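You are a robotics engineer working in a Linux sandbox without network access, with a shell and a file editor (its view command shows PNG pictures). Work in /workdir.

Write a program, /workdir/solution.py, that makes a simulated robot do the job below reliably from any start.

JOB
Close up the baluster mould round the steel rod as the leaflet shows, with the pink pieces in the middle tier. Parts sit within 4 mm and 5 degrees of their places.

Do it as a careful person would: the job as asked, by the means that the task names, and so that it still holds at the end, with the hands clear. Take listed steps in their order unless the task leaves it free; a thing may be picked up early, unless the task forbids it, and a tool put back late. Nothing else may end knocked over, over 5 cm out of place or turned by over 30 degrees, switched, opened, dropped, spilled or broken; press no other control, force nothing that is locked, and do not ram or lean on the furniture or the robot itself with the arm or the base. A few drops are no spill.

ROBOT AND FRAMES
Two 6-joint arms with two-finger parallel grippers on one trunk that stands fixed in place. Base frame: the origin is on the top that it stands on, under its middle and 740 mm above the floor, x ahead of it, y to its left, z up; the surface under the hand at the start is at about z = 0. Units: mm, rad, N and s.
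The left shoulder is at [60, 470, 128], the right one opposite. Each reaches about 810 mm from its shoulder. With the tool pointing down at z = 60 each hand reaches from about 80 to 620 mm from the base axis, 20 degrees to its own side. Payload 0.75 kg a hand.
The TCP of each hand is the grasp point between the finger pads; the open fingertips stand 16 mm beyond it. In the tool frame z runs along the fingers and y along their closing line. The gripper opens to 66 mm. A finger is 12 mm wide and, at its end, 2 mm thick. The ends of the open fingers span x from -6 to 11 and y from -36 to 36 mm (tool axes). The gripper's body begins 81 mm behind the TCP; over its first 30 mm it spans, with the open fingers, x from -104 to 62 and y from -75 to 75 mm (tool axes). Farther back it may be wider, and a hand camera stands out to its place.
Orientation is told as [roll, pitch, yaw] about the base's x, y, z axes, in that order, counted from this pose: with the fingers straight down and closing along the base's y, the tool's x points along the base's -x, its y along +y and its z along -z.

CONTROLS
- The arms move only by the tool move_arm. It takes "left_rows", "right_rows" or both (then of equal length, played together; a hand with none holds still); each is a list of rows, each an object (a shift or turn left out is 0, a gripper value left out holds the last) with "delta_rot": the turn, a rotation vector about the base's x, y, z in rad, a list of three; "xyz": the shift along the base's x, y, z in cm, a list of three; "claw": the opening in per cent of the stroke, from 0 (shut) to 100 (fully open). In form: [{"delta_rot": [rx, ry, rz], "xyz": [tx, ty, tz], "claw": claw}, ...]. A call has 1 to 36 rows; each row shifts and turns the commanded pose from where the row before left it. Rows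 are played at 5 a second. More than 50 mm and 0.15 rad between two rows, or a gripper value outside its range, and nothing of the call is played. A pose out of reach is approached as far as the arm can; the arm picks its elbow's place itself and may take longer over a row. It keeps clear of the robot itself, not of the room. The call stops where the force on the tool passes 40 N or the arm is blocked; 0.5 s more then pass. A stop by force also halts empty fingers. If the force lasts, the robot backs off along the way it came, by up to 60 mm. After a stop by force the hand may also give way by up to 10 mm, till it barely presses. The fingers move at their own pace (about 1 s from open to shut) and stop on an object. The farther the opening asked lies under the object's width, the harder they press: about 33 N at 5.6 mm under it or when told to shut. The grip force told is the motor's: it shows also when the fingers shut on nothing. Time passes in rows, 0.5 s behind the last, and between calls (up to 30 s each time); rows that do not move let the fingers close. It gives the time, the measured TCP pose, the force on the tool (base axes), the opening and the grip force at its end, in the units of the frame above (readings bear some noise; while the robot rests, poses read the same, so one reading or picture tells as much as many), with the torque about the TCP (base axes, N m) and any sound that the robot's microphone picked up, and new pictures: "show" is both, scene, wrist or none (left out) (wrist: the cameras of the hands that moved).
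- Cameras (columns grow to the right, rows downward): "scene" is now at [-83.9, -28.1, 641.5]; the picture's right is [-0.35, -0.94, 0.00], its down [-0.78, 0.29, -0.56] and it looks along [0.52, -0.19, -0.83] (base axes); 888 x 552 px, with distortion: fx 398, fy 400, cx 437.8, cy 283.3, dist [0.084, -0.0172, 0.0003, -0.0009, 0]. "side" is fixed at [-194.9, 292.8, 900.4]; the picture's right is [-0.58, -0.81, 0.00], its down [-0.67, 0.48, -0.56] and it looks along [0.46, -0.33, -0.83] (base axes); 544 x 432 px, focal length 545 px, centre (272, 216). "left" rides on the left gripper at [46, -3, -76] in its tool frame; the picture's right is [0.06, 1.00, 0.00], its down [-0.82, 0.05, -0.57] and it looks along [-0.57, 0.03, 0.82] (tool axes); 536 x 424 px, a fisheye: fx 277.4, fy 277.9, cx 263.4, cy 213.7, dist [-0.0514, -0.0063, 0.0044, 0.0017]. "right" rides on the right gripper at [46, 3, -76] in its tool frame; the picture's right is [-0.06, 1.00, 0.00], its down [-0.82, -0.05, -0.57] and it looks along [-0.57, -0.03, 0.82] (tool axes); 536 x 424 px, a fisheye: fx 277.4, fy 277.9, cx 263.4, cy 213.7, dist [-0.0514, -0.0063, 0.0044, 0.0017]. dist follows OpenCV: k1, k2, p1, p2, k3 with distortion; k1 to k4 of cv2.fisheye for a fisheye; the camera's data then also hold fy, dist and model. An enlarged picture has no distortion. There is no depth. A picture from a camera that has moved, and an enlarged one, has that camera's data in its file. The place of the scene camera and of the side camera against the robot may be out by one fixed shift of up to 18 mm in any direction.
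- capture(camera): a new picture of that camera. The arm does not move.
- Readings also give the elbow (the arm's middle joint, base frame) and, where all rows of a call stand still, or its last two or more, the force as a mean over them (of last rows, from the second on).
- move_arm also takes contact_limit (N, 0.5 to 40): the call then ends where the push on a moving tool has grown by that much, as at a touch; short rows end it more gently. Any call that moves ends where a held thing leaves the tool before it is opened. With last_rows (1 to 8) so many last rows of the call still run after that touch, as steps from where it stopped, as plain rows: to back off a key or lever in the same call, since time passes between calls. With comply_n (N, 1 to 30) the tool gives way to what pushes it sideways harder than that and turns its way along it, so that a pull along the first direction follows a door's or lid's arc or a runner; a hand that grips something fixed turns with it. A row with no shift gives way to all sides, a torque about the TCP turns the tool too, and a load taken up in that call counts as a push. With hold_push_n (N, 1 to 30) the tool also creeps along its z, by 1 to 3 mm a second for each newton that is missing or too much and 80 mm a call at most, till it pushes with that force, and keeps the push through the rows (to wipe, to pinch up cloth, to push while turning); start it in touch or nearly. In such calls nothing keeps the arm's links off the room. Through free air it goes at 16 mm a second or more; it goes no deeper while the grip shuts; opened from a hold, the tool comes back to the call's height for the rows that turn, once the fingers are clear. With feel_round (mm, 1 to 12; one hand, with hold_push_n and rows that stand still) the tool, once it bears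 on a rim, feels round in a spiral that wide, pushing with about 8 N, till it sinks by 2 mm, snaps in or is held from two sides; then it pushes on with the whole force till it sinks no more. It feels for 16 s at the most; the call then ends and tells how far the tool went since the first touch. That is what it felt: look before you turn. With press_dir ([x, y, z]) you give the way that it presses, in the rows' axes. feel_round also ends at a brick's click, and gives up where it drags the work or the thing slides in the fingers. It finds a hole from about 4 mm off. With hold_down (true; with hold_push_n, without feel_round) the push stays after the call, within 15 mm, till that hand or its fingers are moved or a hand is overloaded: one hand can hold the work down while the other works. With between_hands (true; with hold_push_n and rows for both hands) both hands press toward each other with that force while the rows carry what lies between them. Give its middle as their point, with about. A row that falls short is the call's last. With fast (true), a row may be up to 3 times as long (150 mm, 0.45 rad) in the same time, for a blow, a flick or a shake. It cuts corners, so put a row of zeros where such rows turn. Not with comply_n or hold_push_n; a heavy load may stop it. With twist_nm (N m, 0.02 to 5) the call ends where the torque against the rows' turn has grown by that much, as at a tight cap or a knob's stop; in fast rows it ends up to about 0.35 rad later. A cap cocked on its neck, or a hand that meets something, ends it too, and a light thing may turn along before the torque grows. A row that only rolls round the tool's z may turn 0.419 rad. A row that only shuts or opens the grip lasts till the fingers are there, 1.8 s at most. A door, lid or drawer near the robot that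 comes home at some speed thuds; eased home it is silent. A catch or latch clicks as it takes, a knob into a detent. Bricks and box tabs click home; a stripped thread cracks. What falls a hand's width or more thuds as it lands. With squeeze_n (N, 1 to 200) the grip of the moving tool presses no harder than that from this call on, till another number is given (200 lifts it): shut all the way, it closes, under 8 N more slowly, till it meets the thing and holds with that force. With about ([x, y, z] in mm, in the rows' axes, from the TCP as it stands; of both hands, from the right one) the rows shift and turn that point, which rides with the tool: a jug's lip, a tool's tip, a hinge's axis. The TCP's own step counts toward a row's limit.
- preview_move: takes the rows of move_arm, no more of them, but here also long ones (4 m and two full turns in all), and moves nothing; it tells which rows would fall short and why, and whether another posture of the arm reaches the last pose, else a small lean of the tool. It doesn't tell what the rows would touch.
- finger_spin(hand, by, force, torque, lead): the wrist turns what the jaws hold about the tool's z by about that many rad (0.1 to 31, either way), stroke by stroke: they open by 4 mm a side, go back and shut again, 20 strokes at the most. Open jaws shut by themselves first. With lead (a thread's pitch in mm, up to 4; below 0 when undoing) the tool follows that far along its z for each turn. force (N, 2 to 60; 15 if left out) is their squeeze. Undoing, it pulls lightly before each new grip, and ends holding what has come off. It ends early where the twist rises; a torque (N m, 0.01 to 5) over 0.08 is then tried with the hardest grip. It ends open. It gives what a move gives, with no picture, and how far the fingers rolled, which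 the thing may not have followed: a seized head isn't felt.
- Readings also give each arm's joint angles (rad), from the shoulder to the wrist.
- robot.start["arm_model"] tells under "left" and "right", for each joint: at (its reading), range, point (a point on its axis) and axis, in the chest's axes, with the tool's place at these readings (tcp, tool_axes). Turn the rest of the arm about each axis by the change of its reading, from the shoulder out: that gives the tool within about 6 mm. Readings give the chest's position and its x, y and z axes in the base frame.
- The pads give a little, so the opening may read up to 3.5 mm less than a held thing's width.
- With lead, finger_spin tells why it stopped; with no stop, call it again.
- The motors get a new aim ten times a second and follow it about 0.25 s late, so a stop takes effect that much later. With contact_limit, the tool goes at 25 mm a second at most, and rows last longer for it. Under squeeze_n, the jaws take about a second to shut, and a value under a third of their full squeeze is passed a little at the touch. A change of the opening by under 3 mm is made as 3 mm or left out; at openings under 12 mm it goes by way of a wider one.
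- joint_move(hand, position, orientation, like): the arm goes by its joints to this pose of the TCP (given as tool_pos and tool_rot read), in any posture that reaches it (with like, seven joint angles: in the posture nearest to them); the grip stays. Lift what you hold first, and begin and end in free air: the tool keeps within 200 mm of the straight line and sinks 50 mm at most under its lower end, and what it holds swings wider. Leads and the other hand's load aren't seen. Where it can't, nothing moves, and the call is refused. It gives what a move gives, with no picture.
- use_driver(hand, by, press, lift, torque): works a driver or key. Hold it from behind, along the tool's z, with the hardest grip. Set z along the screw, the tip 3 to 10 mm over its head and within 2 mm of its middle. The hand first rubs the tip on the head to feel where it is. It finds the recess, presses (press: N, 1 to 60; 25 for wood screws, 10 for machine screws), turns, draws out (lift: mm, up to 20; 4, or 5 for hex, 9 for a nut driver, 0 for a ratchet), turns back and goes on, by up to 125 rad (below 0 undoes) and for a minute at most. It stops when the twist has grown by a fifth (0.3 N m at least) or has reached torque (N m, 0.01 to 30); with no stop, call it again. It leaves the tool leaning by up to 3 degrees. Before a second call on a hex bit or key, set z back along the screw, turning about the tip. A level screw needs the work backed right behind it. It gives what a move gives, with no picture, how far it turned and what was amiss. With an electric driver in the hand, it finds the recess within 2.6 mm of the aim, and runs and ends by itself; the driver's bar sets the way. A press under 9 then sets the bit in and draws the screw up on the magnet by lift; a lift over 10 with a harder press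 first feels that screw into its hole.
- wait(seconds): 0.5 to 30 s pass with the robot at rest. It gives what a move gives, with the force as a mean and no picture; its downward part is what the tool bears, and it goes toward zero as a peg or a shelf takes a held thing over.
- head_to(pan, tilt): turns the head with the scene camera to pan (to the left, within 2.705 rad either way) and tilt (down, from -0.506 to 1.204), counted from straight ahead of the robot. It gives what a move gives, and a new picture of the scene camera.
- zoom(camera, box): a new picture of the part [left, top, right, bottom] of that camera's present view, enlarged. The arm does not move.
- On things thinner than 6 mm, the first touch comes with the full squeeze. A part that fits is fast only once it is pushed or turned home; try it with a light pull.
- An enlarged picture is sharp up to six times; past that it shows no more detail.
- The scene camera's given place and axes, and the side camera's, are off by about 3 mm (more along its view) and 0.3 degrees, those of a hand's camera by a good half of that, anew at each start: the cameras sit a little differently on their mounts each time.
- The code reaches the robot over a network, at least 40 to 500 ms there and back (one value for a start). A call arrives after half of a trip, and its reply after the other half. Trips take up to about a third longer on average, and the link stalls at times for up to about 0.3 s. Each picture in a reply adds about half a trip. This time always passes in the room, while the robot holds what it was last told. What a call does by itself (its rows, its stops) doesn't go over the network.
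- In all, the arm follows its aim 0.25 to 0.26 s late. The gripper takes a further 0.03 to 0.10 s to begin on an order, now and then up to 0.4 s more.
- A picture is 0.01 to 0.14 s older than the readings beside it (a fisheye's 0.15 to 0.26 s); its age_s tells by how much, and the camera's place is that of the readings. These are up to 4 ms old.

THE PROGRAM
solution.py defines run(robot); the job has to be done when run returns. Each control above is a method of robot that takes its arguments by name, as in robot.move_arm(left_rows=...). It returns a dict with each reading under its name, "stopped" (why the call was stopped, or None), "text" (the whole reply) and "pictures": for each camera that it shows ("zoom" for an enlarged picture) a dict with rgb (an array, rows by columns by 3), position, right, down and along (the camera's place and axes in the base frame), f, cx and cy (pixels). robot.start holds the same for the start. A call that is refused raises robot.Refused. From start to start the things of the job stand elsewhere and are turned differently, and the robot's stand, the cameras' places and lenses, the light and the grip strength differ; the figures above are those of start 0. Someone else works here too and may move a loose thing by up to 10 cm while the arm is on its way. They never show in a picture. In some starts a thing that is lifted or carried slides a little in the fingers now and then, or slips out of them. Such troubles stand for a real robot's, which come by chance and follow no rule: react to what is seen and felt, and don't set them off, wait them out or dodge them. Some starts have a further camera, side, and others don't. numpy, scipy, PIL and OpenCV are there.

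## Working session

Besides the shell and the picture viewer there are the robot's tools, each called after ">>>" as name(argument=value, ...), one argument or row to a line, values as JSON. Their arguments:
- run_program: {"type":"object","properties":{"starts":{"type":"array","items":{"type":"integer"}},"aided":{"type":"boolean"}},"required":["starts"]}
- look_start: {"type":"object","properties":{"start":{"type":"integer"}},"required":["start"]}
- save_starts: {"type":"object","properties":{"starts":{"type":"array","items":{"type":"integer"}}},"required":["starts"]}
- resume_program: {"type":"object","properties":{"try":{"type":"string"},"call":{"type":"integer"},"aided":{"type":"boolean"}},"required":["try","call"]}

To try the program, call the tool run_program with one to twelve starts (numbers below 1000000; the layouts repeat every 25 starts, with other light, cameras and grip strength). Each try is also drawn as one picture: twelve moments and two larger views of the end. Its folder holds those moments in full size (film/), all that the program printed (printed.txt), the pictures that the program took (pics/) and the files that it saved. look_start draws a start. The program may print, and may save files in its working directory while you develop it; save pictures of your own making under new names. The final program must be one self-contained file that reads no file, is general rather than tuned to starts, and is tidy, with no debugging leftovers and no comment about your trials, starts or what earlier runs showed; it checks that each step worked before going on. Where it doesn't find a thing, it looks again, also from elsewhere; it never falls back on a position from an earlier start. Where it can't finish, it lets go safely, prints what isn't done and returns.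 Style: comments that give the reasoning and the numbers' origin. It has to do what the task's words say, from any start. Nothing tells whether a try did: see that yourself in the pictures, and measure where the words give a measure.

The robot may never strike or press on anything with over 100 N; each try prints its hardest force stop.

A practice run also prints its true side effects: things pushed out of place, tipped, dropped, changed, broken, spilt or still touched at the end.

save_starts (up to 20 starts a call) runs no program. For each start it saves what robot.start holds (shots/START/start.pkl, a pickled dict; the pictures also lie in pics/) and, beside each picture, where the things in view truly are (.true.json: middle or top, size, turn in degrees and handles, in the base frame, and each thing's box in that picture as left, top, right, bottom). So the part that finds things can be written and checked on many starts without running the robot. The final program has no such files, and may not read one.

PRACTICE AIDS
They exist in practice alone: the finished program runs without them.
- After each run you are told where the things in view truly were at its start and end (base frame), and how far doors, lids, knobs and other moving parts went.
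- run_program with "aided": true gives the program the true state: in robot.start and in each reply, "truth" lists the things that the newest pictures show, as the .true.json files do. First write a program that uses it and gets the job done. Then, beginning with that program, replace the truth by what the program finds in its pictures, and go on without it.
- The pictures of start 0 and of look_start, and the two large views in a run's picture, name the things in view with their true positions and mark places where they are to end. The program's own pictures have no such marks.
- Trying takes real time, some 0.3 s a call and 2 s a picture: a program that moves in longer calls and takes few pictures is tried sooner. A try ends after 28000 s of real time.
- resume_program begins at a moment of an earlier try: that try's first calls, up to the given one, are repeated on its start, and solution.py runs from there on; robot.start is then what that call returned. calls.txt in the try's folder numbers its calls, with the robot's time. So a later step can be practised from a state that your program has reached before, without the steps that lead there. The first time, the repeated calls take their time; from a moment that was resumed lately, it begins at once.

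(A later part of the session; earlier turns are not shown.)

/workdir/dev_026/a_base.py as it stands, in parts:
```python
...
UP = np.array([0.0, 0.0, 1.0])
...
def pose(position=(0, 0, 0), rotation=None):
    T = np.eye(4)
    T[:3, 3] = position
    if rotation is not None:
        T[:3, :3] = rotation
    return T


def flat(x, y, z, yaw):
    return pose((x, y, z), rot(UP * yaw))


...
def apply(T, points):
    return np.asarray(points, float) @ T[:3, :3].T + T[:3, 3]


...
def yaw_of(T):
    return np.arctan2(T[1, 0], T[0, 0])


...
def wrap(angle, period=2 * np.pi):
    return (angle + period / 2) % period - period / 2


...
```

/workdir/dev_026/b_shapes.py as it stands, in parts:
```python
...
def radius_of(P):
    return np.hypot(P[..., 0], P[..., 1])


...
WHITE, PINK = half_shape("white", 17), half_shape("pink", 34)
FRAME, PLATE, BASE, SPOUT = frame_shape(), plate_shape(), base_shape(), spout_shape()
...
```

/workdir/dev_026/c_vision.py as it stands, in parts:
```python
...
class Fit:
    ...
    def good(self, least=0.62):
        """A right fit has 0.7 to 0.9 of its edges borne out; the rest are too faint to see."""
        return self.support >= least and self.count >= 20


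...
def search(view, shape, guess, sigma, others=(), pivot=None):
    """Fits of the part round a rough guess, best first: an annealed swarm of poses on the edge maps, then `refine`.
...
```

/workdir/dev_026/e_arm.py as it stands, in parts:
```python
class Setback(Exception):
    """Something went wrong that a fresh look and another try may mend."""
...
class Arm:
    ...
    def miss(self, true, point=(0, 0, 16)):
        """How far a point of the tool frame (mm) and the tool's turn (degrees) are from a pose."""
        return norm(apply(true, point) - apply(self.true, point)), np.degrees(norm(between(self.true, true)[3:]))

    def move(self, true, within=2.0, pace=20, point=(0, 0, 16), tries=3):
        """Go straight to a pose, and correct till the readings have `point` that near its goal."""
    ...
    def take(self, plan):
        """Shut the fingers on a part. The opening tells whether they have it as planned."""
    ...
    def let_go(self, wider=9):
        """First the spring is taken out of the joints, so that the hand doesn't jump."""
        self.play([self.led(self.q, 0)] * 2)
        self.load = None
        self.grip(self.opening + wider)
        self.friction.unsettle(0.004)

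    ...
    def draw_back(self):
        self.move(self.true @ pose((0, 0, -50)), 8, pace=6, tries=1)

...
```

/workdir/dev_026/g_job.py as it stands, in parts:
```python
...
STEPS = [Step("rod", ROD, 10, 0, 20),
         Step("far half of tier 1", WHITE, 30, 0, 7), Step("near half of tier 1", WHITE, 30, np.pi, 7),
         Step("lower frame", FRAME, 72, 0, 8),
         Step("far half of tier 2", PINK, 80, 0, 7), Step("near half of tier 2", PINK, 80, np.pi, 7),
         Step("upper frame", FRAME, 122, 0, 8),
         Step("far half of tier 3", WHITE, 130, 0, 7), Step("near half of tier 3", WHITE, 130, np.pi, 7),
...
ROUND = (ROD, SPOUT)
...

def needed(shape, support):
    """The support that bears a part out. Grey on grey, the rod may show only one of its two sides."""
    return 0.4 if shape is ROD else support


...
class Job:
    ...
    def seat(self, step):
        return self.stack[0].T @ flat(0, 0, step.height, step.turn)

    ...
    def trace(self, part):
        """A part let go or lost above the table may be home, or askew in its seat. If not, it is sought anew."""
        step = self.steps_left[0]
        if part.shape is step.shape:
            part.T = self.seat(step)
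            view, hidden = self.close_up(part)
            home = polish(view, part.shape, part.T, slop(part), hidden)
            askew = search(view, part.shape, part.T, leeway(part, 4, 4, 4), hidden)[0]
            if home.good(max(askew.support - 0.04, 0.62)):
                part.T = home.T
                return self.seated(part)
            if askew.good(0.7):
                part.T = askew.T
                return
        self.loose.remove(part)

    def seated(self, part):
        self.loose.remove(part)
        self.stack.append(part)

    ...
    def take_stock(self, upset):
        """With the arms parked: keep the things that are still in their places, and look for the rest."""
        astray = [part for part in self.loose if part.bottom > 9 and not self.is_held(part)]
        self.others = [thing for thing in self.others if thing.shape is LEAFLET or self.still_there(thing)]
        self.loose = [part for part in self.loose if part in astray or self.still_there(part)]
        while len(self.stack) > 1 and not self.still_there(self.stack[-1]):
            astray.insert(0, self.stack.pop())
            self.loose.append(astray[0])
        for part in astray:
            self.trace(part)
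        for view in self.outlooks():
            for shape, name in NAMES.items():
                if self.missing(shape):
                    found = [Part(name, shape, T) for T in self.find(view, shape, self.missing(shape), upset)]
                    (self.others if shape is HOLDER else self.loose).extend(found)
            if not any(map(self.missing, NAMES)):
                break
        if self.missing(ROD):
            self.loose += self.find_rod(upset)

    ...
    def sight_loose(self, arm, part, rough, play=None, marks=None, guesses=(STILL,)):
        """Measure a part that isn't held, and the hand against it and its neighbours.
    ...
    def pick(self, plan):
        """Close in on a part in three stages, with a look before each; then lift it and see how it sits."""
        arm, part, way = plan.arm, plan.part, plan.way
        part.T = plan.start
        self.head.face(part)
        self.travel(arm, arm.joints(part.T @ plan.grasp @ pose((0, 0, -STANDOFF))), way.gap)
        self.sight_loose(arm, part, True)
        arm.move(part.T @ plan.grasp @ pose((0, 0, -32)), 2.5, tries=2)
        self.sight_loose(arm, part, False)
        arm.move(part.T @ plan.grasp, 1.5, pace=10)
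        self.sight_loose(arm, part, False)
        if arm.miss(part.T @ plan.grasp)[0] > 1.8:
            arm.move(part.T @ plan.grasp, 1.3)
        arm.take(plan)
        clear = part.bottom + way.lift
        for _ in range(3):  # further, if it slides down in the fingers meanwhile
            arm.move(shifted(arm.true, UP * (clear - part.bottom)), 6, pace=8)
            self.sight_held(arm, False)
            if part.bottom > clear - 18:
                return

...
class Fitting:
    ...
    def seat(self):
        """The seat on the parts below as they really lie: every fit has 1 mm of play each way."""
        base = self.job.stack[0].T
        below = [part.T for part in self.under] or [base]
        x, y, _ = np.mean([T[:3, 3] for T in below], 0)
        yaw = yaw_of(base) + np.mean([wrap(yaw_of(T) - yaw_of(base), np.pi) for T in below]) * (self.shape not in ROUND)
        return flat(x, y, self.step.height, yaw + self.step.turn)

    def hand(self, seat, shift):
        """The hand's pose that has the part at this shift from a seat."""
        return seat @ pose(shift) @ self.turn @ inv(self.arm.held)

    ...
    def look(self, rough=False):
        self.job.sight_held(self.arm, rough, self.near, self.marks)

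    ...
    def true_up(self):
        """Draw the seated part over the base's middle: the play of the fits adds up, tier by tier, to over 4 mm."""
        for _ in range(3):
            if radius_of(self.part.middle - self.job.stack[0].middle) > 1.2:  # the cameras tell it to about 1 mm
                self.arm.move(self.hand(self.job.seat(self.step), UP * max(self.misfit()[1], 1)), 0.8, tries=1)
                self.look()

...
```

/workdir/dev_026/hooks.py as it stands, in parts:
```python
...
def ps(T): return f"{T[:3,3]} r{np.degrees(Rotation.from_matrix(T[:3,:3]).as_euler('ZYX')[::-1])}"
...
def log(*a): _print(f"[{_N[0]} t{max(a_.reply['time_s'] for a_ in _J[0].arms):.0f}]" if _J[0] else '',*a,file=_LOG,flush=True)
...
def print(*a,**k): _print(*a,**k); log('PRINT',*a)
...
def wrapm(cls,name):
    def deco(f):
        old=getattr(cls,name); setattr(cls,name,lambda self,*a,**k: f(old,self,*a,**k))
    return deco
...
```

```bash
cd /workdir; cat > /tmp/b.py <<'E'
import glob,re,numpy as np
np.set_printoptions(precision=1,suppress=True,linewidth=200)
rows=[]
for p in sorted(glob.glob('runs/0[12]*/log.txt')):
    if int(p[5:8])<14: continue
    L=open(p).read().split('\n')
    for i,l in enumerate(L):
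        if ' PICK ' in l or ' SHIFT ' in l:
            mv=[];inh=None;ok=False
            for m in L[i+1:i+16]:
                if 'PICK' in m or 'PLACE' in m or 'setback' in m: break
                g=re.search(r'move (\d) \[\s*([\d.]+)\s+([\d.]+)',m)
                if g and not ok: mv.append((int(g[1]),float(g[2])))
                if ' grip ' in m: ok=True
                g=re.search(r' in\[([^\]]*)\]',m)
                if g: inh=np.array(re.findall(r'-?[\d.]+',g[1]),float)
            if ok and mv: rows.append((p[5:-8],l[:60],mv,inh))
print(len(rows))
a=np.array([r[2][0][1] for r in rows]); b=np.array([r[2][-1][1] for r in rows])
print('stage32',np.percentile(a,[50,80,90,95,99,100])); print('final',np.percentile(b,[50,80,90,95,99,100]))
for r in rows:
    if r[2][0][1]>5 or r[2][-1][1]>3.5: print(*r)
E
python3 /tmp/b.py
```

```text
363
stage32 [ 1.4  2.1  2.4  2.8  4.8 10.1]
final [ 1.   1.3  1.5  2.5  6.7 15.9]
015_start4 [19 t7] SHIFT to [ 490.  -200.6   84. ] r[-180.  -75.  -90.] [(2, 1.7), (3, 7.1), (3, 6.5)] [-0.6 -0.5  4.7  0.7  0.3 -0.9]
018_start1 [76 t73] PICK rod right lean58u cost6.2 [522.5  51.9   2.9]  [(1, 0.7), (3, 6.5), (3, 5.2)] [ 4.6  1.  -4.7  0.1  1.5 -0.1]
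018_start6 [71 t64] PICK rod right lean66u cost6.3 [416.2 186.5   3.3]  [(1, 1.3), (3, 4.0), (3, 4.0)] [ 2.8 -7.3 -1.8 -0.2  1.3  0.3]
019_start35 [316 t564] PICK frame left lean16u cost1.6 [  78.2 -220.     [(2, 5.5), (1, 1.0), (1, 1.2)] [ 0.3 -0.6  0.5  0.2  0.8 -0.8]
020_start31 [382 t737] PICK white half left lean28u cost1.0 [412.6 274.9 [(2, 4.1), (3, 1.3), (3, 5.9)] [-0.5 -0.5  6.1 -1.   0.5  0.8]
020_start50 [225 t392] PICK pink half right lean44d cost2.8 [149.1 260.9 [(2, 1.2), (3, 3.3), (3, 3.6)] [ 0.4  0.9 -3.8  0.1 -0.2 -0.1]
020_start50 [417 t789] PICK top plate right lean16d cost1.5 [ 389.6 -290 [(2, 5.1), (2, 0.9)] [ 0.2  3.1 -0.7 -0.1 -0.3  0.8]
020_start59 [28 t14] PICK rod left lean40d cost1.7 [537.7 177.7   5.6] r [(1, 1.7), (3, 3.3), (3, 4.0)] [ 0.3 -2.7 -2.4  1.2 -0.   0.1]
020_start59 [120 t121] PICK rod left lean66u cost9.9 [520.9 -11.   -6.5] [(2, 1.7), (3, 3.5), (3, 9.0)] None
023_start84 [86 t72] PICK rod left lean66u cost8.2 [562.6 -54.4   3.9] r [(2, 3.9), (3, 4.3), (1, 5.4)] [10.6 -0.2 -0.7  0.   1.2 -0.2]
024_start56 [86 t83] PICK rod right lean50u cost7.4 [490.9  67.2   3.9]  [(1, 2.2), (3, 5.1), (3, 4.2)] [ 3.8 -1.3  1.9 -0.5 -1.8  0.3]
024_start59 [77 t74] PICK rod left lean50d cost2.5 [563.7 109.5   4. ] r [(1, 1.8), (1, 0.1), (3, 4.4)] [-4.2 -2.8 -2.7  0.   0.7 -0.5]
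026_start55 [99 t90] PICK rod right lean50u cost10.1 [574.  215.3   2.1] [(2, 0.8), (3, 7.7), (3, 6.9)] None
026_start61 [86 t66] PICK rod right lean50u cost7.2 [555.9 215.4   4.3]  [(1, 2.2), (3, 6.6), (3, 7.9)] None
027_start59 [447 t727] PICK top plate right lean24u cost0.7 [ 450.4 -296 [(2, 10.1), (1, 16.0), (1, 15.9)] [10.6 -1.9 16.   2.7  0.7 -1.9]
```

```bash
cd /workdir; cat dev/a_base.py; cat dev/ed.txt; cat build.sh
```

```text
"""Close the baluster mould round its steel rod, in the leaflet's order, with the pink halves in the middle tier.

The fits have about 1 mm of play, while the soft arms lie some millimetres and degrees from where they read. So
nothing is done by the readings alone: edge models of the parts are fitted to the scene camera's enlarged picture
and the hand camera's picture at once, which tells where the part, its seat and the hand truly are. Each step is
planned, picked, fitted, let go and looked at. After a setback the hands draw back, everything is sought afresh,
and the step is planned again. Lengths are in mm, angles in rad unless degrees are named; poses are 4 x 4 matrices.
"""
import copy
from collections import namedtuple
from contextlib import suppress
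from functools import cache

import cv2
import numpy as np
from scipy.spatial.transform import Rotation

UP = np.array([0.0, 0.0, 1.0])
STILL = np.eye(4)


# ----------------------------------------------------------------------------- poses
def rot(vector):
    return Rotation.from_rotvec(np.asarray(vector, float)).as_matrix()


def rotvec(matrix):
    return Rotation.from_matrix(matrix).as_rotvec()


def pose(position=(0, 0, 0), rotation=None):
    T = np.eye(4)
    T[:3, 3] = position
    if rotation is not None:
        T[:3, :3] = rotation
    return T


def flat(x, y, z, yaw):
    return pose((x, y, z), rot(UP * yaw))


def inv(T):
    return pose(-T[:3, :3].T @ T[:3, 3], T[:3, :3].T)


def apply(T, points):
    return np.asarray(points, float) @ T[:3, :3].T + T[:3, 3]


def shifted(T, shift):
    return pose(T[:3, 3] + shift, T[:3, :3])


def nudged(T, step, about):
    """T shifted by step[:3] and turned by step[3:] round the point `about`, in the outer frame."""
    R = rot(step[3:])
    return pose(about + R @ (T[:3, 3] - about) + step[:3], R @ T[:3, :3])


def between(A, B):
    """The shift and the turn that take pose A to pose B."""
    return np.r_[B[:3, 3] - A[:3, 3], rotvec(B[:3, :3] @ A[:3, :3].T)]


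def blend(A, B, share):
    return nudged(A, between(A, B) * share, A[:3, 3])


def yaw_of(T):
    return np.arctan2(T[1, 0], T[0, 0])


def tilt_of(T):
    return np.degrees(np.arccos(np.clip(T[2, 2], -1, 1)))


def wrap(angle, period=2 * np.pi):
    return (angle + period / 2) % period - period / 2


def norm(vector):
    return float(np.linalg.norm(vector))


def first(pair):
    return pair[0]


class Ed:
    def __init__(s,p): s.p='/workdir/dev/'+p; s.s=open(s.p).read()
    def rep(s,a,b):
        assert s.s.count(a)==1,(s.s.count(a),a); s.s=s.s.replace(a,b); s.save()
    def span(s,a,b,new):
        i=s.s.index(a); j=s.s.index(b,i) if b else len(s.s); s.s=s.s[:i]+new+s.s[j:]; s.save()
    def save(s): open(s.p,'w').write(s.s)
#!/bin/sh
# build.sh [extra dev files]: with no arguments, the clean program
cd /workdir; cat dev/[a-z]_*.py "$@" > solution.py; python3 -c "import ast;ast.parse(open('solution.py').read())"; wc -l solution.py
```

```bash
cd /workdir; cat > /tmp/e.py <<'E'
exec(open('/workdir/dev/ed.txt').read())
g=Ed('g_job.py')
g.rep('''        arm.move(part.T @ plan.grasp @ pose((0, 0, -32)), 2.5, tries=2)
        self.sight_loose(arm, part, False)
        arm.move(part.T @ plan.grasp, 1.5, pace=10)
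''','''        poised = plan.grasp @ pose((0, 0, -32))
        for _ in range(3):
            arm.move(part.T @ poised, 2.5, tries=2)
            self.sight_loose(arm, part, False)
            if arm.miss(part.T @ poised)[0] < 6:  # the open fingers have 7 mm or more to spare on each side
                break
        arm.move(part.T @ plan.grasp, 1.5, pace=10)
''')
g.rep('''            arm.move(part.T @ plan.grasp, 1.3)
        arm.take(plan)
''','''            arm.move(part.T @ plan.grasp, 1.3)
        if arm.miss(part.T @ plan.grasp)[0] > 10:  # the pads, 12 mm wide, would only catch an edge
            raise Setback(f"the fingers don't get round the {part.name}")
        arm.take(plan)
''')
g.rep('''def needed(shape, support):''','''def share_of_limits(part, seat):
    """How much of the job's 4 mm and 5 degrees a part in its seat uses up; 1 is all."""
    turn = np.degrees(wrap(yaw_of(part.T) - yaw_of(seat), np.pi)) * (part.shape not in ROUND)
    return max(radius_of(part.middle - apply(seat, part.shape.middle)) / 4, abs(turn) / 5)


def needed(shape, support):''')
g.rep('''                part.T = home.T
                return self.seated(part)
            if askew.good(0.7):
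''','''                part.T = home.T
                if share_of_limits(part, self.seat(step)) < 0.8:  # else it has dragged the stack, and is fitted anew
                    self.seated(part)
                return
            if askew.good(0.7):
''')
g.rep('''        """Draw the seated part over the base's middle: the play of the fits adds up, tier by tier, to over 4 mm."""
        for _ in range(3):
            if radius_of(self.part.middle - self.job.stack[0].middle) > 1.2:  # the cameras tell it to about 1 mm
''','''        """Draw the seated part square over the base: the play of the fits adds up, tier by tier, past the limits."""
        for _ in range(3):
            if share_of_limits(self.part, self.job.seat(self.step)) > 0.3:  # the cameras tell it to about 1 mm
''')
E
python3 /tmp/e.py; awk 'length>120{print FILENAME": "FNR}' dev/[a-z]_*.py; grep -n "def radius_of" -A3 dev/*.py; grep -n "middle" dev/b_shapes.py; cat dev/t5.py; cat dev/t2.py dev/sig.py
```

```text
dev/b_shapes.py:25:def radius_of(P):
dev/b_shapes.py-26-    return np.hypot(P[..., 0], P[..., 1])
dev/b_shapes.py-27-
dev/b_shapes.py-28-
60:        self.middle = (self.low + self.high) / 2
61:        self.reach = np.linalg.norm(self.points - self.middle, axis=1).max()
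171:    """An A3 sheet. Origin: the middle of its foot; it stands leaning back."""
178:    middle, reach = np.array([0.0, 0.0, -100.0]), 150.0
216:    middle, reach = np.array([0.0, 0.0, 140.0]), 180.0


# ---- practice: open the fingers while the rod is carried, and stop once it stands in the base
_D={'f':None,'done':False}
@wrapm(Fitting,'carry_out')
def _(old,self):
    if not _D['done']:
        _D['done']=True; _D['f']=0.1+0.5*(int(self.job.head.robot.start['pictures']['scene']['rgb'].sum())%97)/97
    old(self); self.job.wind_up(); raise Capped()
@wrapm(Arm,'send')
def _(old,self,rows,command,**o):
    f=_D['f']
    if f is not None and self.load and len(rows)>3:
        _D['f']=None; k=int(f*max(len(rows)-5,0)); rows=[dict(r) for r in rows]+[{}]*min(5,36-len(rows)); rows[k]['claw']=min(100,claw(self.opening+14)); rows[min(k+4,len(rows)-1)]['claw']=0
        print('DROP at',np.round(self.read[:3,3]+10*np.sum([r.get('xyz',[0,0,0]) for r in rows[:k+1]],0)))
    return old(self,rows,command,**o)


# ---- practice: open the fingers in mid-carry, to exercise the recovery
_D={'todo':None,'now':None}
@wrapm(Fitting,'carry_out')
def _(old,self):
    if _D['todo'] is None: _D['todo']=dict(DROPS[which(self.job.head.robot)])
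    _D['now']=_D['todo'].pop(STEPS.index(self.step),None); old(self)
@wrapm(Arm,'send')
def _(old,self,rows,command,**o):
    f=_D['now']
    if f is not None and self.load and len(rows)>3:
        if f>1: _D['now']=f-1
        else:
            _D['now']=None; k=int(f*max(len(rows)-5,0)); rows=[dict(r) for r in rows]+[{}]*min(5,36-len(rows)); rows[k]['claw']=min(100,claw(self.opening+14)); rows[min(k+4,len(rows)-1)]['claw']=0
            print('DROP',self.load.name,'at',np.round(self.read[:3,3]+10*np.sum([r.get('xyz',[0,0,0]) for r in rows[:k+1]],0)))
    return old(self,rows,command,**o)
DROPS={1:{0:.35,9:.4,10:.4},6:{0:.15,7:.6,10:.7},3:{8:.5,9:.7,10:.2},5:{3:.6,5:.4,9:.2}}
FAILS={3:{0:2},5:{4:2,10:-1}}
@wrapm(Fitting,'hover')
def _(old,self):
    f=FAILS.get(which(self.job.head.robot),{}); k=STEPS.index(self.step)
    if f.get(k,0)>0: f[k]-=1; raise Setback('practice failure')
    if f.get(k,0)<0:
        def no(plan): raise Setback('practice')
        self.job.put_away=no; self.job.travel(self.arm,self.arm.joints(shifted(self.arm.true,np.array([-40,-160,0])))); raise self.job.head.robot.Refused('practice refusal')
    old(self)

_SIG={0: (325.5, 140.0, 236.2), 1: (282.1, 67.9, 270.7), 2: (333.7, 119.1, 235.2), 3: (339.2, 103.2, 235.1), 4: (432.0, 388.7, 236.2), 5: (344.1, 238.3, 236.9), 6: (342.4, 92.2, 234.5), 7: (337.7, 108.6, 236.4), 8: (320.9, 269.1, 285.9), 9: (326.0, 139.8, 236.2), 10: (326.9, 136.7, 235.7), 11: (359.7, 214.2, 236.7), 12: (296.2, 296.3, 303.1)}
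def which(robot): return min(_SIG,key=lambda n:norm(np.subtract(_SIG[n],robot.start["left_tool_pos"])))
```

```bash
cd /workdir; cat > /tmp/e.py <<'E'
exec(open('/workdir/dev/ed.txt').read())
g=Ed('g_job.py')
g.rep('''                part.T = home.T
                if share_of_limits(part, self.seat(step)) < 0.8:  # else it has dragged the stack, and is fitted anew
                    self.seated(part)
                return
''','''                part.T = home.T
                return self.seated(part)
''')
g.rep('''        for part in astray:
            self.trace(part)
''','''        for part in astray:
            self.trace(part)
        top, step = self.stack[-1], STEPS[len(self.stack) - 2]
        if top in astray and top.shape not in (WHITE, PINK) and share_of_limits(top, self.seat(step)) > 0.8:
            self.loose.append(self.stack.pop())  # it has dropped into its seat untrued, and is fitted anew
''')
E
python3 /tmp/e.py; awk 'length>120{print FILENAME": "FNR}' dev/[a-z]_*.py
cat > dev/t6.py <<'E'


# ---- practice: twist the stack with the held plate, let it go there, and stop after it is fitted anew
_D={'done':False}
@wrapm(Fitting,'true_up')
def _(old,self):
    if self.shape is PLATE and not _D['done']:
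        _D['done']=True
        S=self.job.seat(self.step)@flat(0,0,0,np.radians(7))
        for k in range(2):
            self.arm.move(self.hand(S,UP*1),0.8,tries=1); self.look()
        print('TWISTED',ps(self.part.T))
        self.arm.let_go(9); self.arm.draw_back(); raise Setback('practice twist')
    old(self)
E
./build.sh dev/hooks.py dev/t6.py
```

```text
2139 solution.py
```

>>> run_program(
  starts=[59,51,28,83],
)

```text
start 59: the program ran to its end; ended at 927 s after 539 calls; force stops 0; side effects: none; picture: runs/028_start59/film.png
truly, at the start (base frame, mm): steel rod middle [548.0, 170.0, 101.0], turned -77.0 degrees; white mould piece middle [140.0, 17.0, 25.0], turned -122.0 degrees; white mould piece middle [427.0, 197.0, 25.0], turned 89.0 degrees; blue frame middle [129.0, -151.0, 8.0], turned 18.0 degrees; pink mould piece middle [109.0, 208.0, 25.0], turned -82.0 degrees; pink mould piece middle [454.0, -3.0, 25.0], turned 118.0 degrees; blue frame middle [264.0, -339.0, 8.0], turned -156.0 degrees; white mould piece middle [255.0, 111.0, 25.0], turned -89.0 degrees; white mould piece middle [302.0, 237.0, 25.0], turned 100.0 degrees; green top plate middle [458.0, -303.0, 10.0], turned -90.0 degrees; pouring spout middle [526.0, -564.0, 19.0], turned 113.0 degrees; leaflet middle [658.0, -173.0, 133.0], turned -92.0 degrees; rod holder middle [548.0, 170.0, 18.0], turned -77.0 degrees
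truly, at the end (base frame, mm): steel rod middle [320.0, -100.0, 105.0], turned -105.0 degrees; white mould piece middle [342.0, -100.0, 55.0], turned -90.0 degrees; white mould piece middle [298.0, -100.0, 55.0], turned 91.0 degrees; blue frame middle [321.0, -100.0, 130.0], turned 93.0 degrees; pink mould piece middle [342.0, -99.0, 105.0], turned -87.0 degrees; pink mould piece middle [299.0, -101.0, 105.0], turned 93.0 degrees; blue frame middle [320.0, -100.0, 80.0], turned 92.0 degrees; white mould piece middle [342.0, -100.0, 155.0], turned -88.0 degrees; white mould piece middle [298.0, -102.0, 155.0], turned 92.0 degrees; green top plate middle [320.0, -101.0, 182.0], turned -88.0 degrees; pouring spout middle [319.0, -102.0, 201.0], turned 142.0 degrees
TWISTED [311.8 -92.8 173.7] r[ -0.1  -0.2 -83.9]
setback: practice twist
the mould is closed
left 0 calls 539 real 1562 cpu 172

start 51: the program ran to its end; ended at 1020 s after 556 calls; force stops 0; side effects: none; picture: runs/028_start51/film.png
truly, at the start (base frame, mm): steel rod middle [531.0, 145.0, 101.0], turned -71.0 degrees; white mould piece middle [168.0, 84.0, 25.0], turned -98.0 degrees; white mould piece middle [422.0, 208.0, 25.0], turned 91.0 degrees; blue frame middle [96.0, -181.0, 8.0], turned 99.0 degrees; pink mould piece middle [255.0, 258.0, 25.0], turned -73.0 degrees; pink mould piece middle [372.0, 75.0, 25.0], turned 127.0 degrees; blue frame middle [320.0, -508.0, 8.0], turned 53.0 degrees; white mould piece middle [245.0, 80.0, 25.0], turned -87.0 degrees; white mould piece middle [341.0, 251.0, 25.0], turned 94.0 degrees; green top plate middle [469.0, -285.0, 10.0], turned -94.0 degrees; pouring spout middle [554.0, -529.0, 19.0], turned -34.0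 degrees; rod holder middle [531.0, 145.0, 18.0], turned -71.0 degrees; leaflet middle [647.0, -154.0, 133.0], turned -88.0 degrees
truly, at the end (base frame, mm): steel rod middle [320.0, -100.0, 105.0], turned -87.0 degrees; white mould piece middle [342.0, -99.0, 155.0], turned -89.0 degrees; white mould piece middle [298.0, -100.0, 55.0], turned 91.0 degrees; blue frame middle [320.0, -100.0, 130.0], turned 91.0 degrees; pink mould piece middle [342.0, -100.0, 105.0], turned -88.0 degrees; pink mould piece middle [298.0, -101.0, 105.0], turned 92.0 degrees; blue frame middle [320.0, -100.0, 80.0], turned 92.0 degrees; white mould piece middle [342.0, -100.0, 55.0], turned -89.0 degrees; white mould piece middle [298.0, -100.0, 155.0], turned 91.0 degrees; green top plate middle [320.0, -101.0, 182.0], turned -89.0 degrees; pouring spout middle [319.0, -101.0, 201.0], turned 58.0 degrees
TWISTED [ 309.5 -100.   172.7] r[ -0.2  -0.3 -83.6]
setback: practice twist
the mould is closed
left 0 calls 556 real 1674 cpu 164

start 28: the program ran to its end; ended at 1043 s after 604 calls; force stops 0; side effects: none; picture: runs/028_start28/film.png
truly, at the start (base frame, mm): steel rod middle [508.0, 132.0, 101.0], turned -99.0 degrees; white mould piece middle [107.0, -35.0, 25.0], turned -117.0 degrees; white mould piece middle [404.0, 202.0, 25.0], turned 60.0 degrees; blue frame middle [128.0, -229.0, 8.0], turned -121.0 degrees; pink mould piece middle [113.0, 227.0, 25.0], turned -108.0 degrees; pink mould piece middle [352.0, 63.0, 25.0], turned 78.0 degrees; blue frame middle [371.0, -465.0, 8.0], turned -66.0 degrees; white mould piece middle [190.0, 89.0, 25.0], turned -105.0 degrees; white mould piece middle [309.0, 245.0, 25.0], turned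 83.0 degrees; green top plate middle [459.0, -196.0, 10.0], turned -103.0 degrees; pouring spout middle [612.0, -468.0, 19.0], turned -38.0 degrees; rod holder middle [508.0, 132.0, 18.0], turned -99.0 degrees; leaflet middle [664.0, -128.0, 133.0], turned -87.0 degrees
truly, at the end (base frame, mm): steel rod middle [320.0, -100.0, 105.0], turned -114.0 degrees; white mould piece middle [342.0, -100.0, 55.0], turned -89.0 degrees; white mould piece middle [298.0, -100.0, 55.0], turned 91.0 degrees; blue frame middle [321.0, -101.0, 130.0], turned -88.0 degrees; pink mould piece middle [299.0, -101.0, 105.0], turned 93.0 degrees; pink mould piece middle [342.0, -99.0, 105.0], turned -88.0 degrees; blue frame middle [320.0, -100.0, 80.0], turned -88.0 degrees; white mould piece middle [343.0, -100.0, 155.0], turned -88.0 degrees; white mould piece middle [300.0, -102.0, 155.0], turned 92.0 degrees; green top plate middle [321.0, -102.0, 182.0], turned -88.0 degrees; pouring spout middle [320.0, -102.0, 201.0], turned 49.0 degrees
TWISTED [307.2 -91.4 174.1] r[ -0.3   0.1 -83.6]
setback: practice twist
the mould is closed
left 0 calls 604 real 1709 cpu 197

start 83: the program ran to its end; ended at 1144 s after 651 calls; force stops 0; side effects: none; picture: runs/028_start83/film.png
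truly, at the start (base frame, mm): steel rod middle [471.0, 232.0, 101.0], turned -84.0 degrees; white mould piece middle [204.0, 191.0, 25.0], turned -113.0 degrees; white mould piece middle [408.0, 412.0, 25.0], turned 84.0 degrees; blue frame middle [134.0, -58.0, 8.0], turned -85.0 degrees; pink mould piece middle [230.0, 382.0, 25.0], turned -93.0 degrees; pink mould piece middle [442.0, 122.0, 25.0], turned 111.0 degrees; blue frame middle [196.0, -329.0, 8.0], turned 49.0 degrees; white mould piece middle [306.0, 241.0, 25.0], turned -82.0 degrees; white mould piece middle [315.0, 426.0, 25.0], turned 79.0 degrees; green top plate middle [492.0, -169.0, 10.0], turned -101.0 degrees; pouring spout middle [454.0, -388.0, 19.0], turned -28.0 degrees; rod holder middle [471.0, 232.0, 18.0], turned -84.0 degrees; leaflet middle [656.0, 157.0, 133.0], turned -91.0 degrees
truly, at the end (base frame, mm): steel rod middle [320.0, 50.0, 105.0], turned -105.0 degrees; white mould piece middle [341.0, 49.0, 155.0], turned -89.0 degrees; white mould piece middle [298.0, 49.0, 55.0], turned 91.0 degrees; blue frame middle [320.0, 49.0, 80.0], turned -89.0 degrees; pink mould piece middle [343.0, 50.0, 105.0], turned -88.0 degrees; pink mould piece middle [299.0, 49.0, 105.0], turned 92.0 degrees; blue frame middle [320.0, 50.0, 130.0], turned -89.0 degrees; white mould piece middle [342.0, 50.0, 55.0], turned -89.0 degrees; white mould piece middle [298.0, 49.0, 155.0], turned 91.0 degrees; green top plate middle [320.0, 50.0, 182.0], turned -89.0 degrees; pouring spout middle [321.0, 50.0, 201.0], turned -51.0 degrees; rod holder middle [470.0, 231.0, 18.0], turned -84.0 degrees
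setback: it left the fingers
setback: it left the fingers
TWISTED [311.8  46.5 173.1] r[ -0.1  -0.2 -83.6]
setback: practice twist
the mould is closed
left 0 calls 651 real 1800 cpu 175
```

```bash
cd /workdir; rm -rf dev_028; cp -r dev dev_028; ./build.sh; awk 'length>120{print FILENAME": "FNR}' solution.py; grep -nE "open\(|pickle|truth|practice|start [0-9]|trial[s ]|TODO|debug" solution.py | head; grep -n "print(" solution.py; python3 - <<'E'
import ast
src=open('/workdir/solution.py').read(); t=ast.parse(src)
names=[n.id for n in ast.walk(t) if isinstance(n,ast.Name) and isinstance(n.ctx,ast.Load)]+[n.attr for n in ast.walk(t) if isinstance(n,ast.Attribute)]
for n in ast.walk(t):
    if isinstance(n,(ast.FunctionDef,ast.ClassDef)) and n.name not in names and not n.name.startswith('__'): print('unused',n.name)
ns={}; exec(compile(src,'solution.py','exec'),ns); print('imports ok', 'run' in ns)
E
for r in runs/028_*; do echo $r; grep -E "PRINT|TRACE" $r/log.txt | cut -c1-140; done
```

```text
1977 solution.py
1482:        def in_the_open(point, margin):  # the foot of the base, of the leaflet or of the wall would pass for a rod
1583:                trial = self.settle(arm, wrist, scene, free, marks, T @ inv(part.T), best[3] @ inv(arm.true))
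1627:                    trial = self.settle(arm, wrist, scene, free, marks, move @ T @ inv(part.T), move)
1814:                print("setback:", why)
1972:        print("stopped:", why)
1975:        print("not done:", ", ".join(step.name for step in job.steps_left))
1977:        print("the mould is closed")
imports ok True
runs/028_start28
[476 t813] PRINT TWISTED [307.2 -91.4 174.1] r[ -0.3   0.1 -83.6]
[479 t821] PRINT setback: practice twist
[484 t827] TRACE top plate stack [307.2 -91.3 172. ] r[ -0.   -0.2 -84.2]
[604 t1043] PRINT the mould is closed
[604 t1043] PRINT left 0 calls 604 real 1709 cpu 197
runs/028_start51
[441 t788] PRINT TWISTED [ 309.5 -100.   172.7] r[ -0.2  -0.3 -83.6]
[444 t794] PRINT setback: practice twist
[449 t800] TRACE top plate loose [ 309.7 -100.1  171.9] r[  0.   -0.1 -83.8]
[556 t1019] PRINT the mould is closed
[556 t1019] PRINT left 0 calls 556 real 1674 cpu 164
runs/028_start59
[426 t728] PRINT TWISTED [311.8 -92.8 173.7] r[ -0.1  -0.2 -83.9]
[429 t736] PRINT setback: practice twist
[434 t742] TRACE top plate loose [312.2 -92.3 172. ] r[  0.   -0.2 -84.3]
[539 t926] PRINT the mould is closed
[539 t926] PRINT left 0 calls 539 real 1562 cpu 172
runs/028_start83
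[213 t363] PRINT setback: it left the fingers
[224 t373] TRACE pink half lost [310.8  46.5  80. ] r[  0.    0.  -89.8]
[240 t404] PRINT setback: it left the fingers
[251 t413] TRACE pink half lost [310.8  46.5  80. ] r[  0.    0.  -89.8]
[527 t899] PRINT TWISTED [311.8  46.5 173.1] r[ -0.1  -0.2 -83.6]
[530 t906] PRINT setback: practice twist
[535 t912] TRACE top plate loose [312.1  46.4 171.6] r[  0.1  -0.  -84.1]
[651 t1142] PRINT the mould is closed
[651 t1142] PRINT left 0 calls 651 real 1800 cpu 175
```

>>> run_program(
  starts=[13,14,15,16],
)

```text
start 13: the program ran to its end; ended at 977 s after 566 calls; force stops 0; side effects: none; picture: runs/029_start13/film.png
truly, at the start (base frame, mm): steel rod middle [475.0, 164.0, 101.0], turned -113.0 degrees; white mould piece middle [111.0, 24.0, 25.0], turned -89.0 degrees; white mould piece middle [400.0, 286.0, 25.0], turned 88.0 degrees; blue frame middle [144.0, -242.0, 8.0], turned 9.0 degrees; pink mould piece middle [120.0, 280.0, 25.0], turned -106.0 degrees; pink mould piece middle [491.0, 31.0, 25.0], turned 74.0 degrees; blue frame middle [238.0, -452.0, 8.0], turned 71.0 degrees; white mould piece middle [257.0, 118.0, 25.0], turned -65.0 degrees; white mould piece middle [315.0, 307.0, 25.0], turned 117.0 degrees; green top plate middle [447.0, -213.0, 10.0], turned 62.0 degrees; pouring spout middle [492.0, -417.0, 19.0], turned -175.0 degrees; rod holder middle [475.0, 164.0, 18.0], turned -113.0 degrees; leaflet middle [654.0, -73.0, 133.0], turned -89.0 degrees
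truly, at the end (base frame, mm): steel rod middle [320.0, -50.0, 105.0], turned -135.0 degrees; white mould piece middle [342.0, -49.0, 55.0], turned -90.0 degrees; white mould piece middle [297.0, -50.0, 155.0], turned 90.0 degrees; blue frame middle [320.0, -49.0, 80.0], turned -90.0 degrees; pink mould piece middle [342.0, -49.0, 105.0], turned -90.0 degrees; pink mould piece middle [298.0, -50.0, 105.0], turned 90.0 degrees; blue frame middle [319.0, -49.0, 130.0], turned -90.0 degrees; white mould piece middle [340.0, -49.0, 155.0], turned -90.0 degrees; white mould piece middle [298.0, -50.0, 55.0], turned 90.0 degrees; green top plate middle [319.0, -50.0, 182.0], turned 90.0 degrees; pouring spout middle [319.0, -50.0, 201.0], turned -142.0 degrees; rod holder middle [475.0, 164.0, 18.0], turned -113.0 degrees
setback: it left the fingers
setback: the left arm finds no clear way
the mould is closed

start 14: the program ran to its end; ended at 1003 s after 608 calls; force stops 0; side effects: none; picture: runs/029_start14/film.png
truly, at the start (base frame, mm): steel rod middle [475.0, 103.0, 101.0], turned -89.0 degrees; white mould piece middle [147.0, 82.0, 25.0], turned -111.0 degrees; white mould piece middle [397.0, 204.0, 25.0], turned 92.0 degrees; blue frame middle [288.0, -272.0, 8.0], turned -167.0 degrees; pink mould piece middle [160.0, 222.0, 25.0], turned -80.0 degrees; pink mould piece middle [473.0, -8.0, 25.0], turned 102.0 degrees; blue frame middle [328.0, -509.0, 8.0], turned 169.0 degrees; white mould piece middle [303.0, 65.0, 25.0], turned -76.0 degrees; white mould piece middle [329.0, 228.0, 25.0], turned 99.0 degrees; green top plate middle [462.0, -307.0, 10.0], turned 89.0 degrees; pouring spout middle [584.0, -397.0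, 19.0], turned -2.0 degrees; rod holder middle [475.0, 103.0, 18.0], turned -89.0 degrees; leaflet middle [649.0, -100.0, 133.0], turned -90.0 degrees
truly, at the end (base frame, mm): steel rod middle [320.0, -100.0, 105.0], turned -18.0 degrees; white mould piece middle [343.0, -100.0, 155.0], turned -90.0 degrees; white mould piece middle [299.0, -99.0, 155.0], turned 90.0 degrees; blue frame middle [321.0, -99.0, 80.0], turned 90.0 degrees; pink mould piece middle [343.0, -100.0, 105.0], turned -90.0 degrees; pink mould piece middle [299.0, -100.0, 105.0], turned 90.0 degrees; blue frame middle [320.0, -99.0, 130.0], turned 89.0 degrees; white mould piece middle [342.0, -100.0, 55.0], turned -90.0 degrees; white mould piece middle [299.0, -99.0, 55.0], turned 90.0 degrees; green top plate middle [320.0, -100.0, 182.0], turned 90.0 degrees; pouring spout middle [320.0, -99.0, 201.0], turned 27.0 degrees
setback: the white half isn't where it should be
setback: it left the fingers
setback: it left the fingers
the mould is closed

start 15: the program ran to its end; ended at 1049 s after 517 calls; force stops 0; side effects: none; picture: runs/029_start15/film.png
truly, at the start (base frame, mm): steel rod middle [573.0, 248.0, 101.0], turned -113.0 degrees; white mould piece middle [133.0, 48.0, 25.0], turned -98.0 degrees; white mould piece middle [392.0, 337.0, 25.0], turned 103.0 degrees; blue frame middle [224.0, -215.0, 8.0], turned -141.0 degrees; pink mould piece middle [151.0, 223.0, 25.0], turned -126.0 degrees; pink mould piece middle [467.0, 144.0, 25.0], turned 125.0 degrees; blue frame middle [510.0, -461.0, 8.0], turned 9.0 degrees; white mould piece middle [275.0, 175.0, 25.0], turned -111.0 degrees; white mould piece middle [305.0, 358.0, 25.0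], turned 102.0 degrees; green top plate middle [456.0, -230.0, 10.0], turned -81.0 degrees; pouring spout middle [293.0, -474.0, 19.0], turned 78.0 degrees; leaflet middle [651.0, -44.0, 133.0], turned -94.0 degrees; rod holder middle [573.0, 248.0, 18.0], turned -113.0 degrees
truly, at the end (base frame, mm): steel rod middle [320.0, 0.0, 105.0], turned -164.0 degrees; white mould piece middle [342.0, 1.0, 55.0], turned -90.0 degrees; white mould piece middle [298.0, 0.0, 55.0], turned 90.0 degrees; blue frame middle [321.0, 1.0, 80.0], turned 90.0 degrees; pink mould piece middle [343.0, 1.0, 105.0], turned -89.0 degrees; pink mould piece middle [299.0, 1.0, 105.0], turned 91.0 degrees; blue frame middle [320.0, 0.0, 130.0], turned 91.0 degrees; white mould piece middle [342.0, 0.0, 155.0], turned -89.0 degrees; white mould piece middle [298.0, 0.0, 155.0], turned 91.0 degrees; green top plate middle [320.0, 0.0, 182.0], turned -88.0 degrees; pouring spout middle [319.0, 0.0, 201.0], turned 47.0 degrees; rod holder middle [572.0, 248.0, 18.0], turned -112.0 degrees
setback: it left the fingers
the mould is closed

start 16: the program ran to its end; ended at 1031 s after 545 calls; force stops 0; side effects: none; picture: runs/029_start16/film.png
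truly, at the start (base frame, mm): steel rod middle [524.0, 357.0, 101.0], turned -65.0 degrees; white mould piece middle [172.0, 155.0, 25.0], turned -85.0 degrees; white mould piece middle [416.0, 406.0, 25.0], turned 77.0 degrees; blue frame middle [261.0, -104.0, 8.0], turned -17.0 degrees; pink mould piece middle [257.0, 485.0, 25.0], turned -99.0 degrees; pink mould piece middle [451.0, 174.0, 25.0], turned 123.0 degrees; blue frame middle [151.0, -297.0, 8.0], turned 118.0 degrees; white mould piece middle [268.0, 297.0, 25.0], turned -92.0 degrees; white mould piece middle [331.0, 438.0, 25.0], turned 83.0 degrees; green top plate middle [445.0, -100.0, 10.0], turned -87.0 degrees; pouring spout middle [352.0, -303.0, 19.0], turned -49.0 degrees; rod holder middle [524.0, 357.0, 18.0], turned -65.0 degrees
truly, at the end (base frame, mm): steel rod middle [320.0, 100.0, 105.0], turned -124.0 degrees; white mould piece middle [343.0, 100.0, 55.0], turned -90.0 degrees; white mould piece middle [299.0, 100.0, 55.0], turned 90.0 degrees; blue frame middle [320.0, 100.0, 80.0], turned -90.0 degrees; pink mould piece middle [299.0, 99.0, 105.0], turned -91.0 degrees; pink mould piece middle [343.0, 99.0, 105.0], turned -91.0 degrees; blue frame middle [321.0, 99.0, 130.0], turned -90.0 degrees; white mould piece middle [343.0, 100.0, 155.0], turned -90.0 degrees; white mould piece middle [300.0, 100.0, 155.0], turned 90.0 degrees; green top plate middle [321.0, 101.0, 182.0], turned -90.0 degrees; pouring spout middle [320.0, 100.0, 201.0], turned -106.0 degrees; rod holder middle [523.0, 356.0, 18.0], turned -65.0 degrees
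setback: it left the fingers
setback: something holds the left arm back
the mould is closed
```

View /workdir/runs/029_start16/film.png

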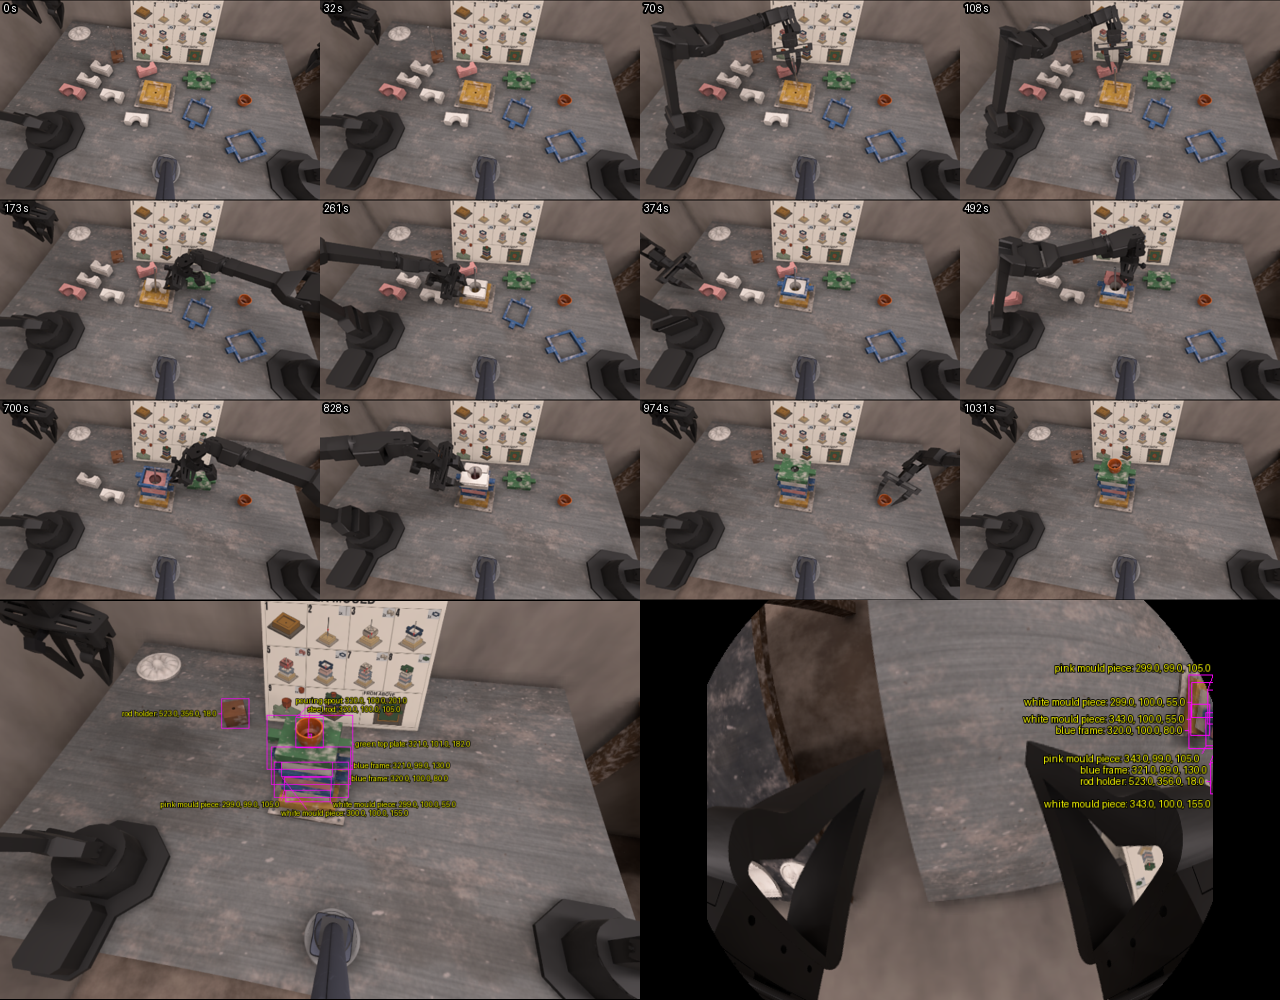

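```bash
cd /workdir; ls runs/029_start16 runs/029_start16/film; ls runs/029_start16/pics | wc -l; cat runs/029_start16/printed.txt; grep -v "move_arm$\|zoom$" runs/029_start16/calls.txt | tr '\n' ';' | cut -c1-2500; echo; cmp solution.py runs/029_start16/solution.py && echo same
```

```text
runs/029_start16:
calls.txt
film
film.png
pics
printed.txt
solution.py

runs/029_start16/film:
00_0s.png
01_32s.png
02_70s.png
03_108s.png
04_173s.png
05_261s.png
06_374s.png
07_492s.png
08_700s.png
09_828s.png
10_974s.png
11_1031s.png
652
setback: it left the fingers
setback: something holds the left arm back
the mould is closed
3 6.9 s capture;5 9.8 s capture;30 31.7 s preview_move;75 113.0 s preview_move;118 193.4 s preview_move;165 282.3 s preview_move;209 356.8 s preview_move;237 403.5 s capture;239 408.1 s preview_move;268 464.2 s capture;301 518.5 s capture;302 521.8 s preview_move;345 615.1 s preview_move;391 724.6 s preview_move;427 797.0 s preview_move;463 870.9 s preview_move;509 958.9 s preview_move;545 1030.9 s capture;

same
```

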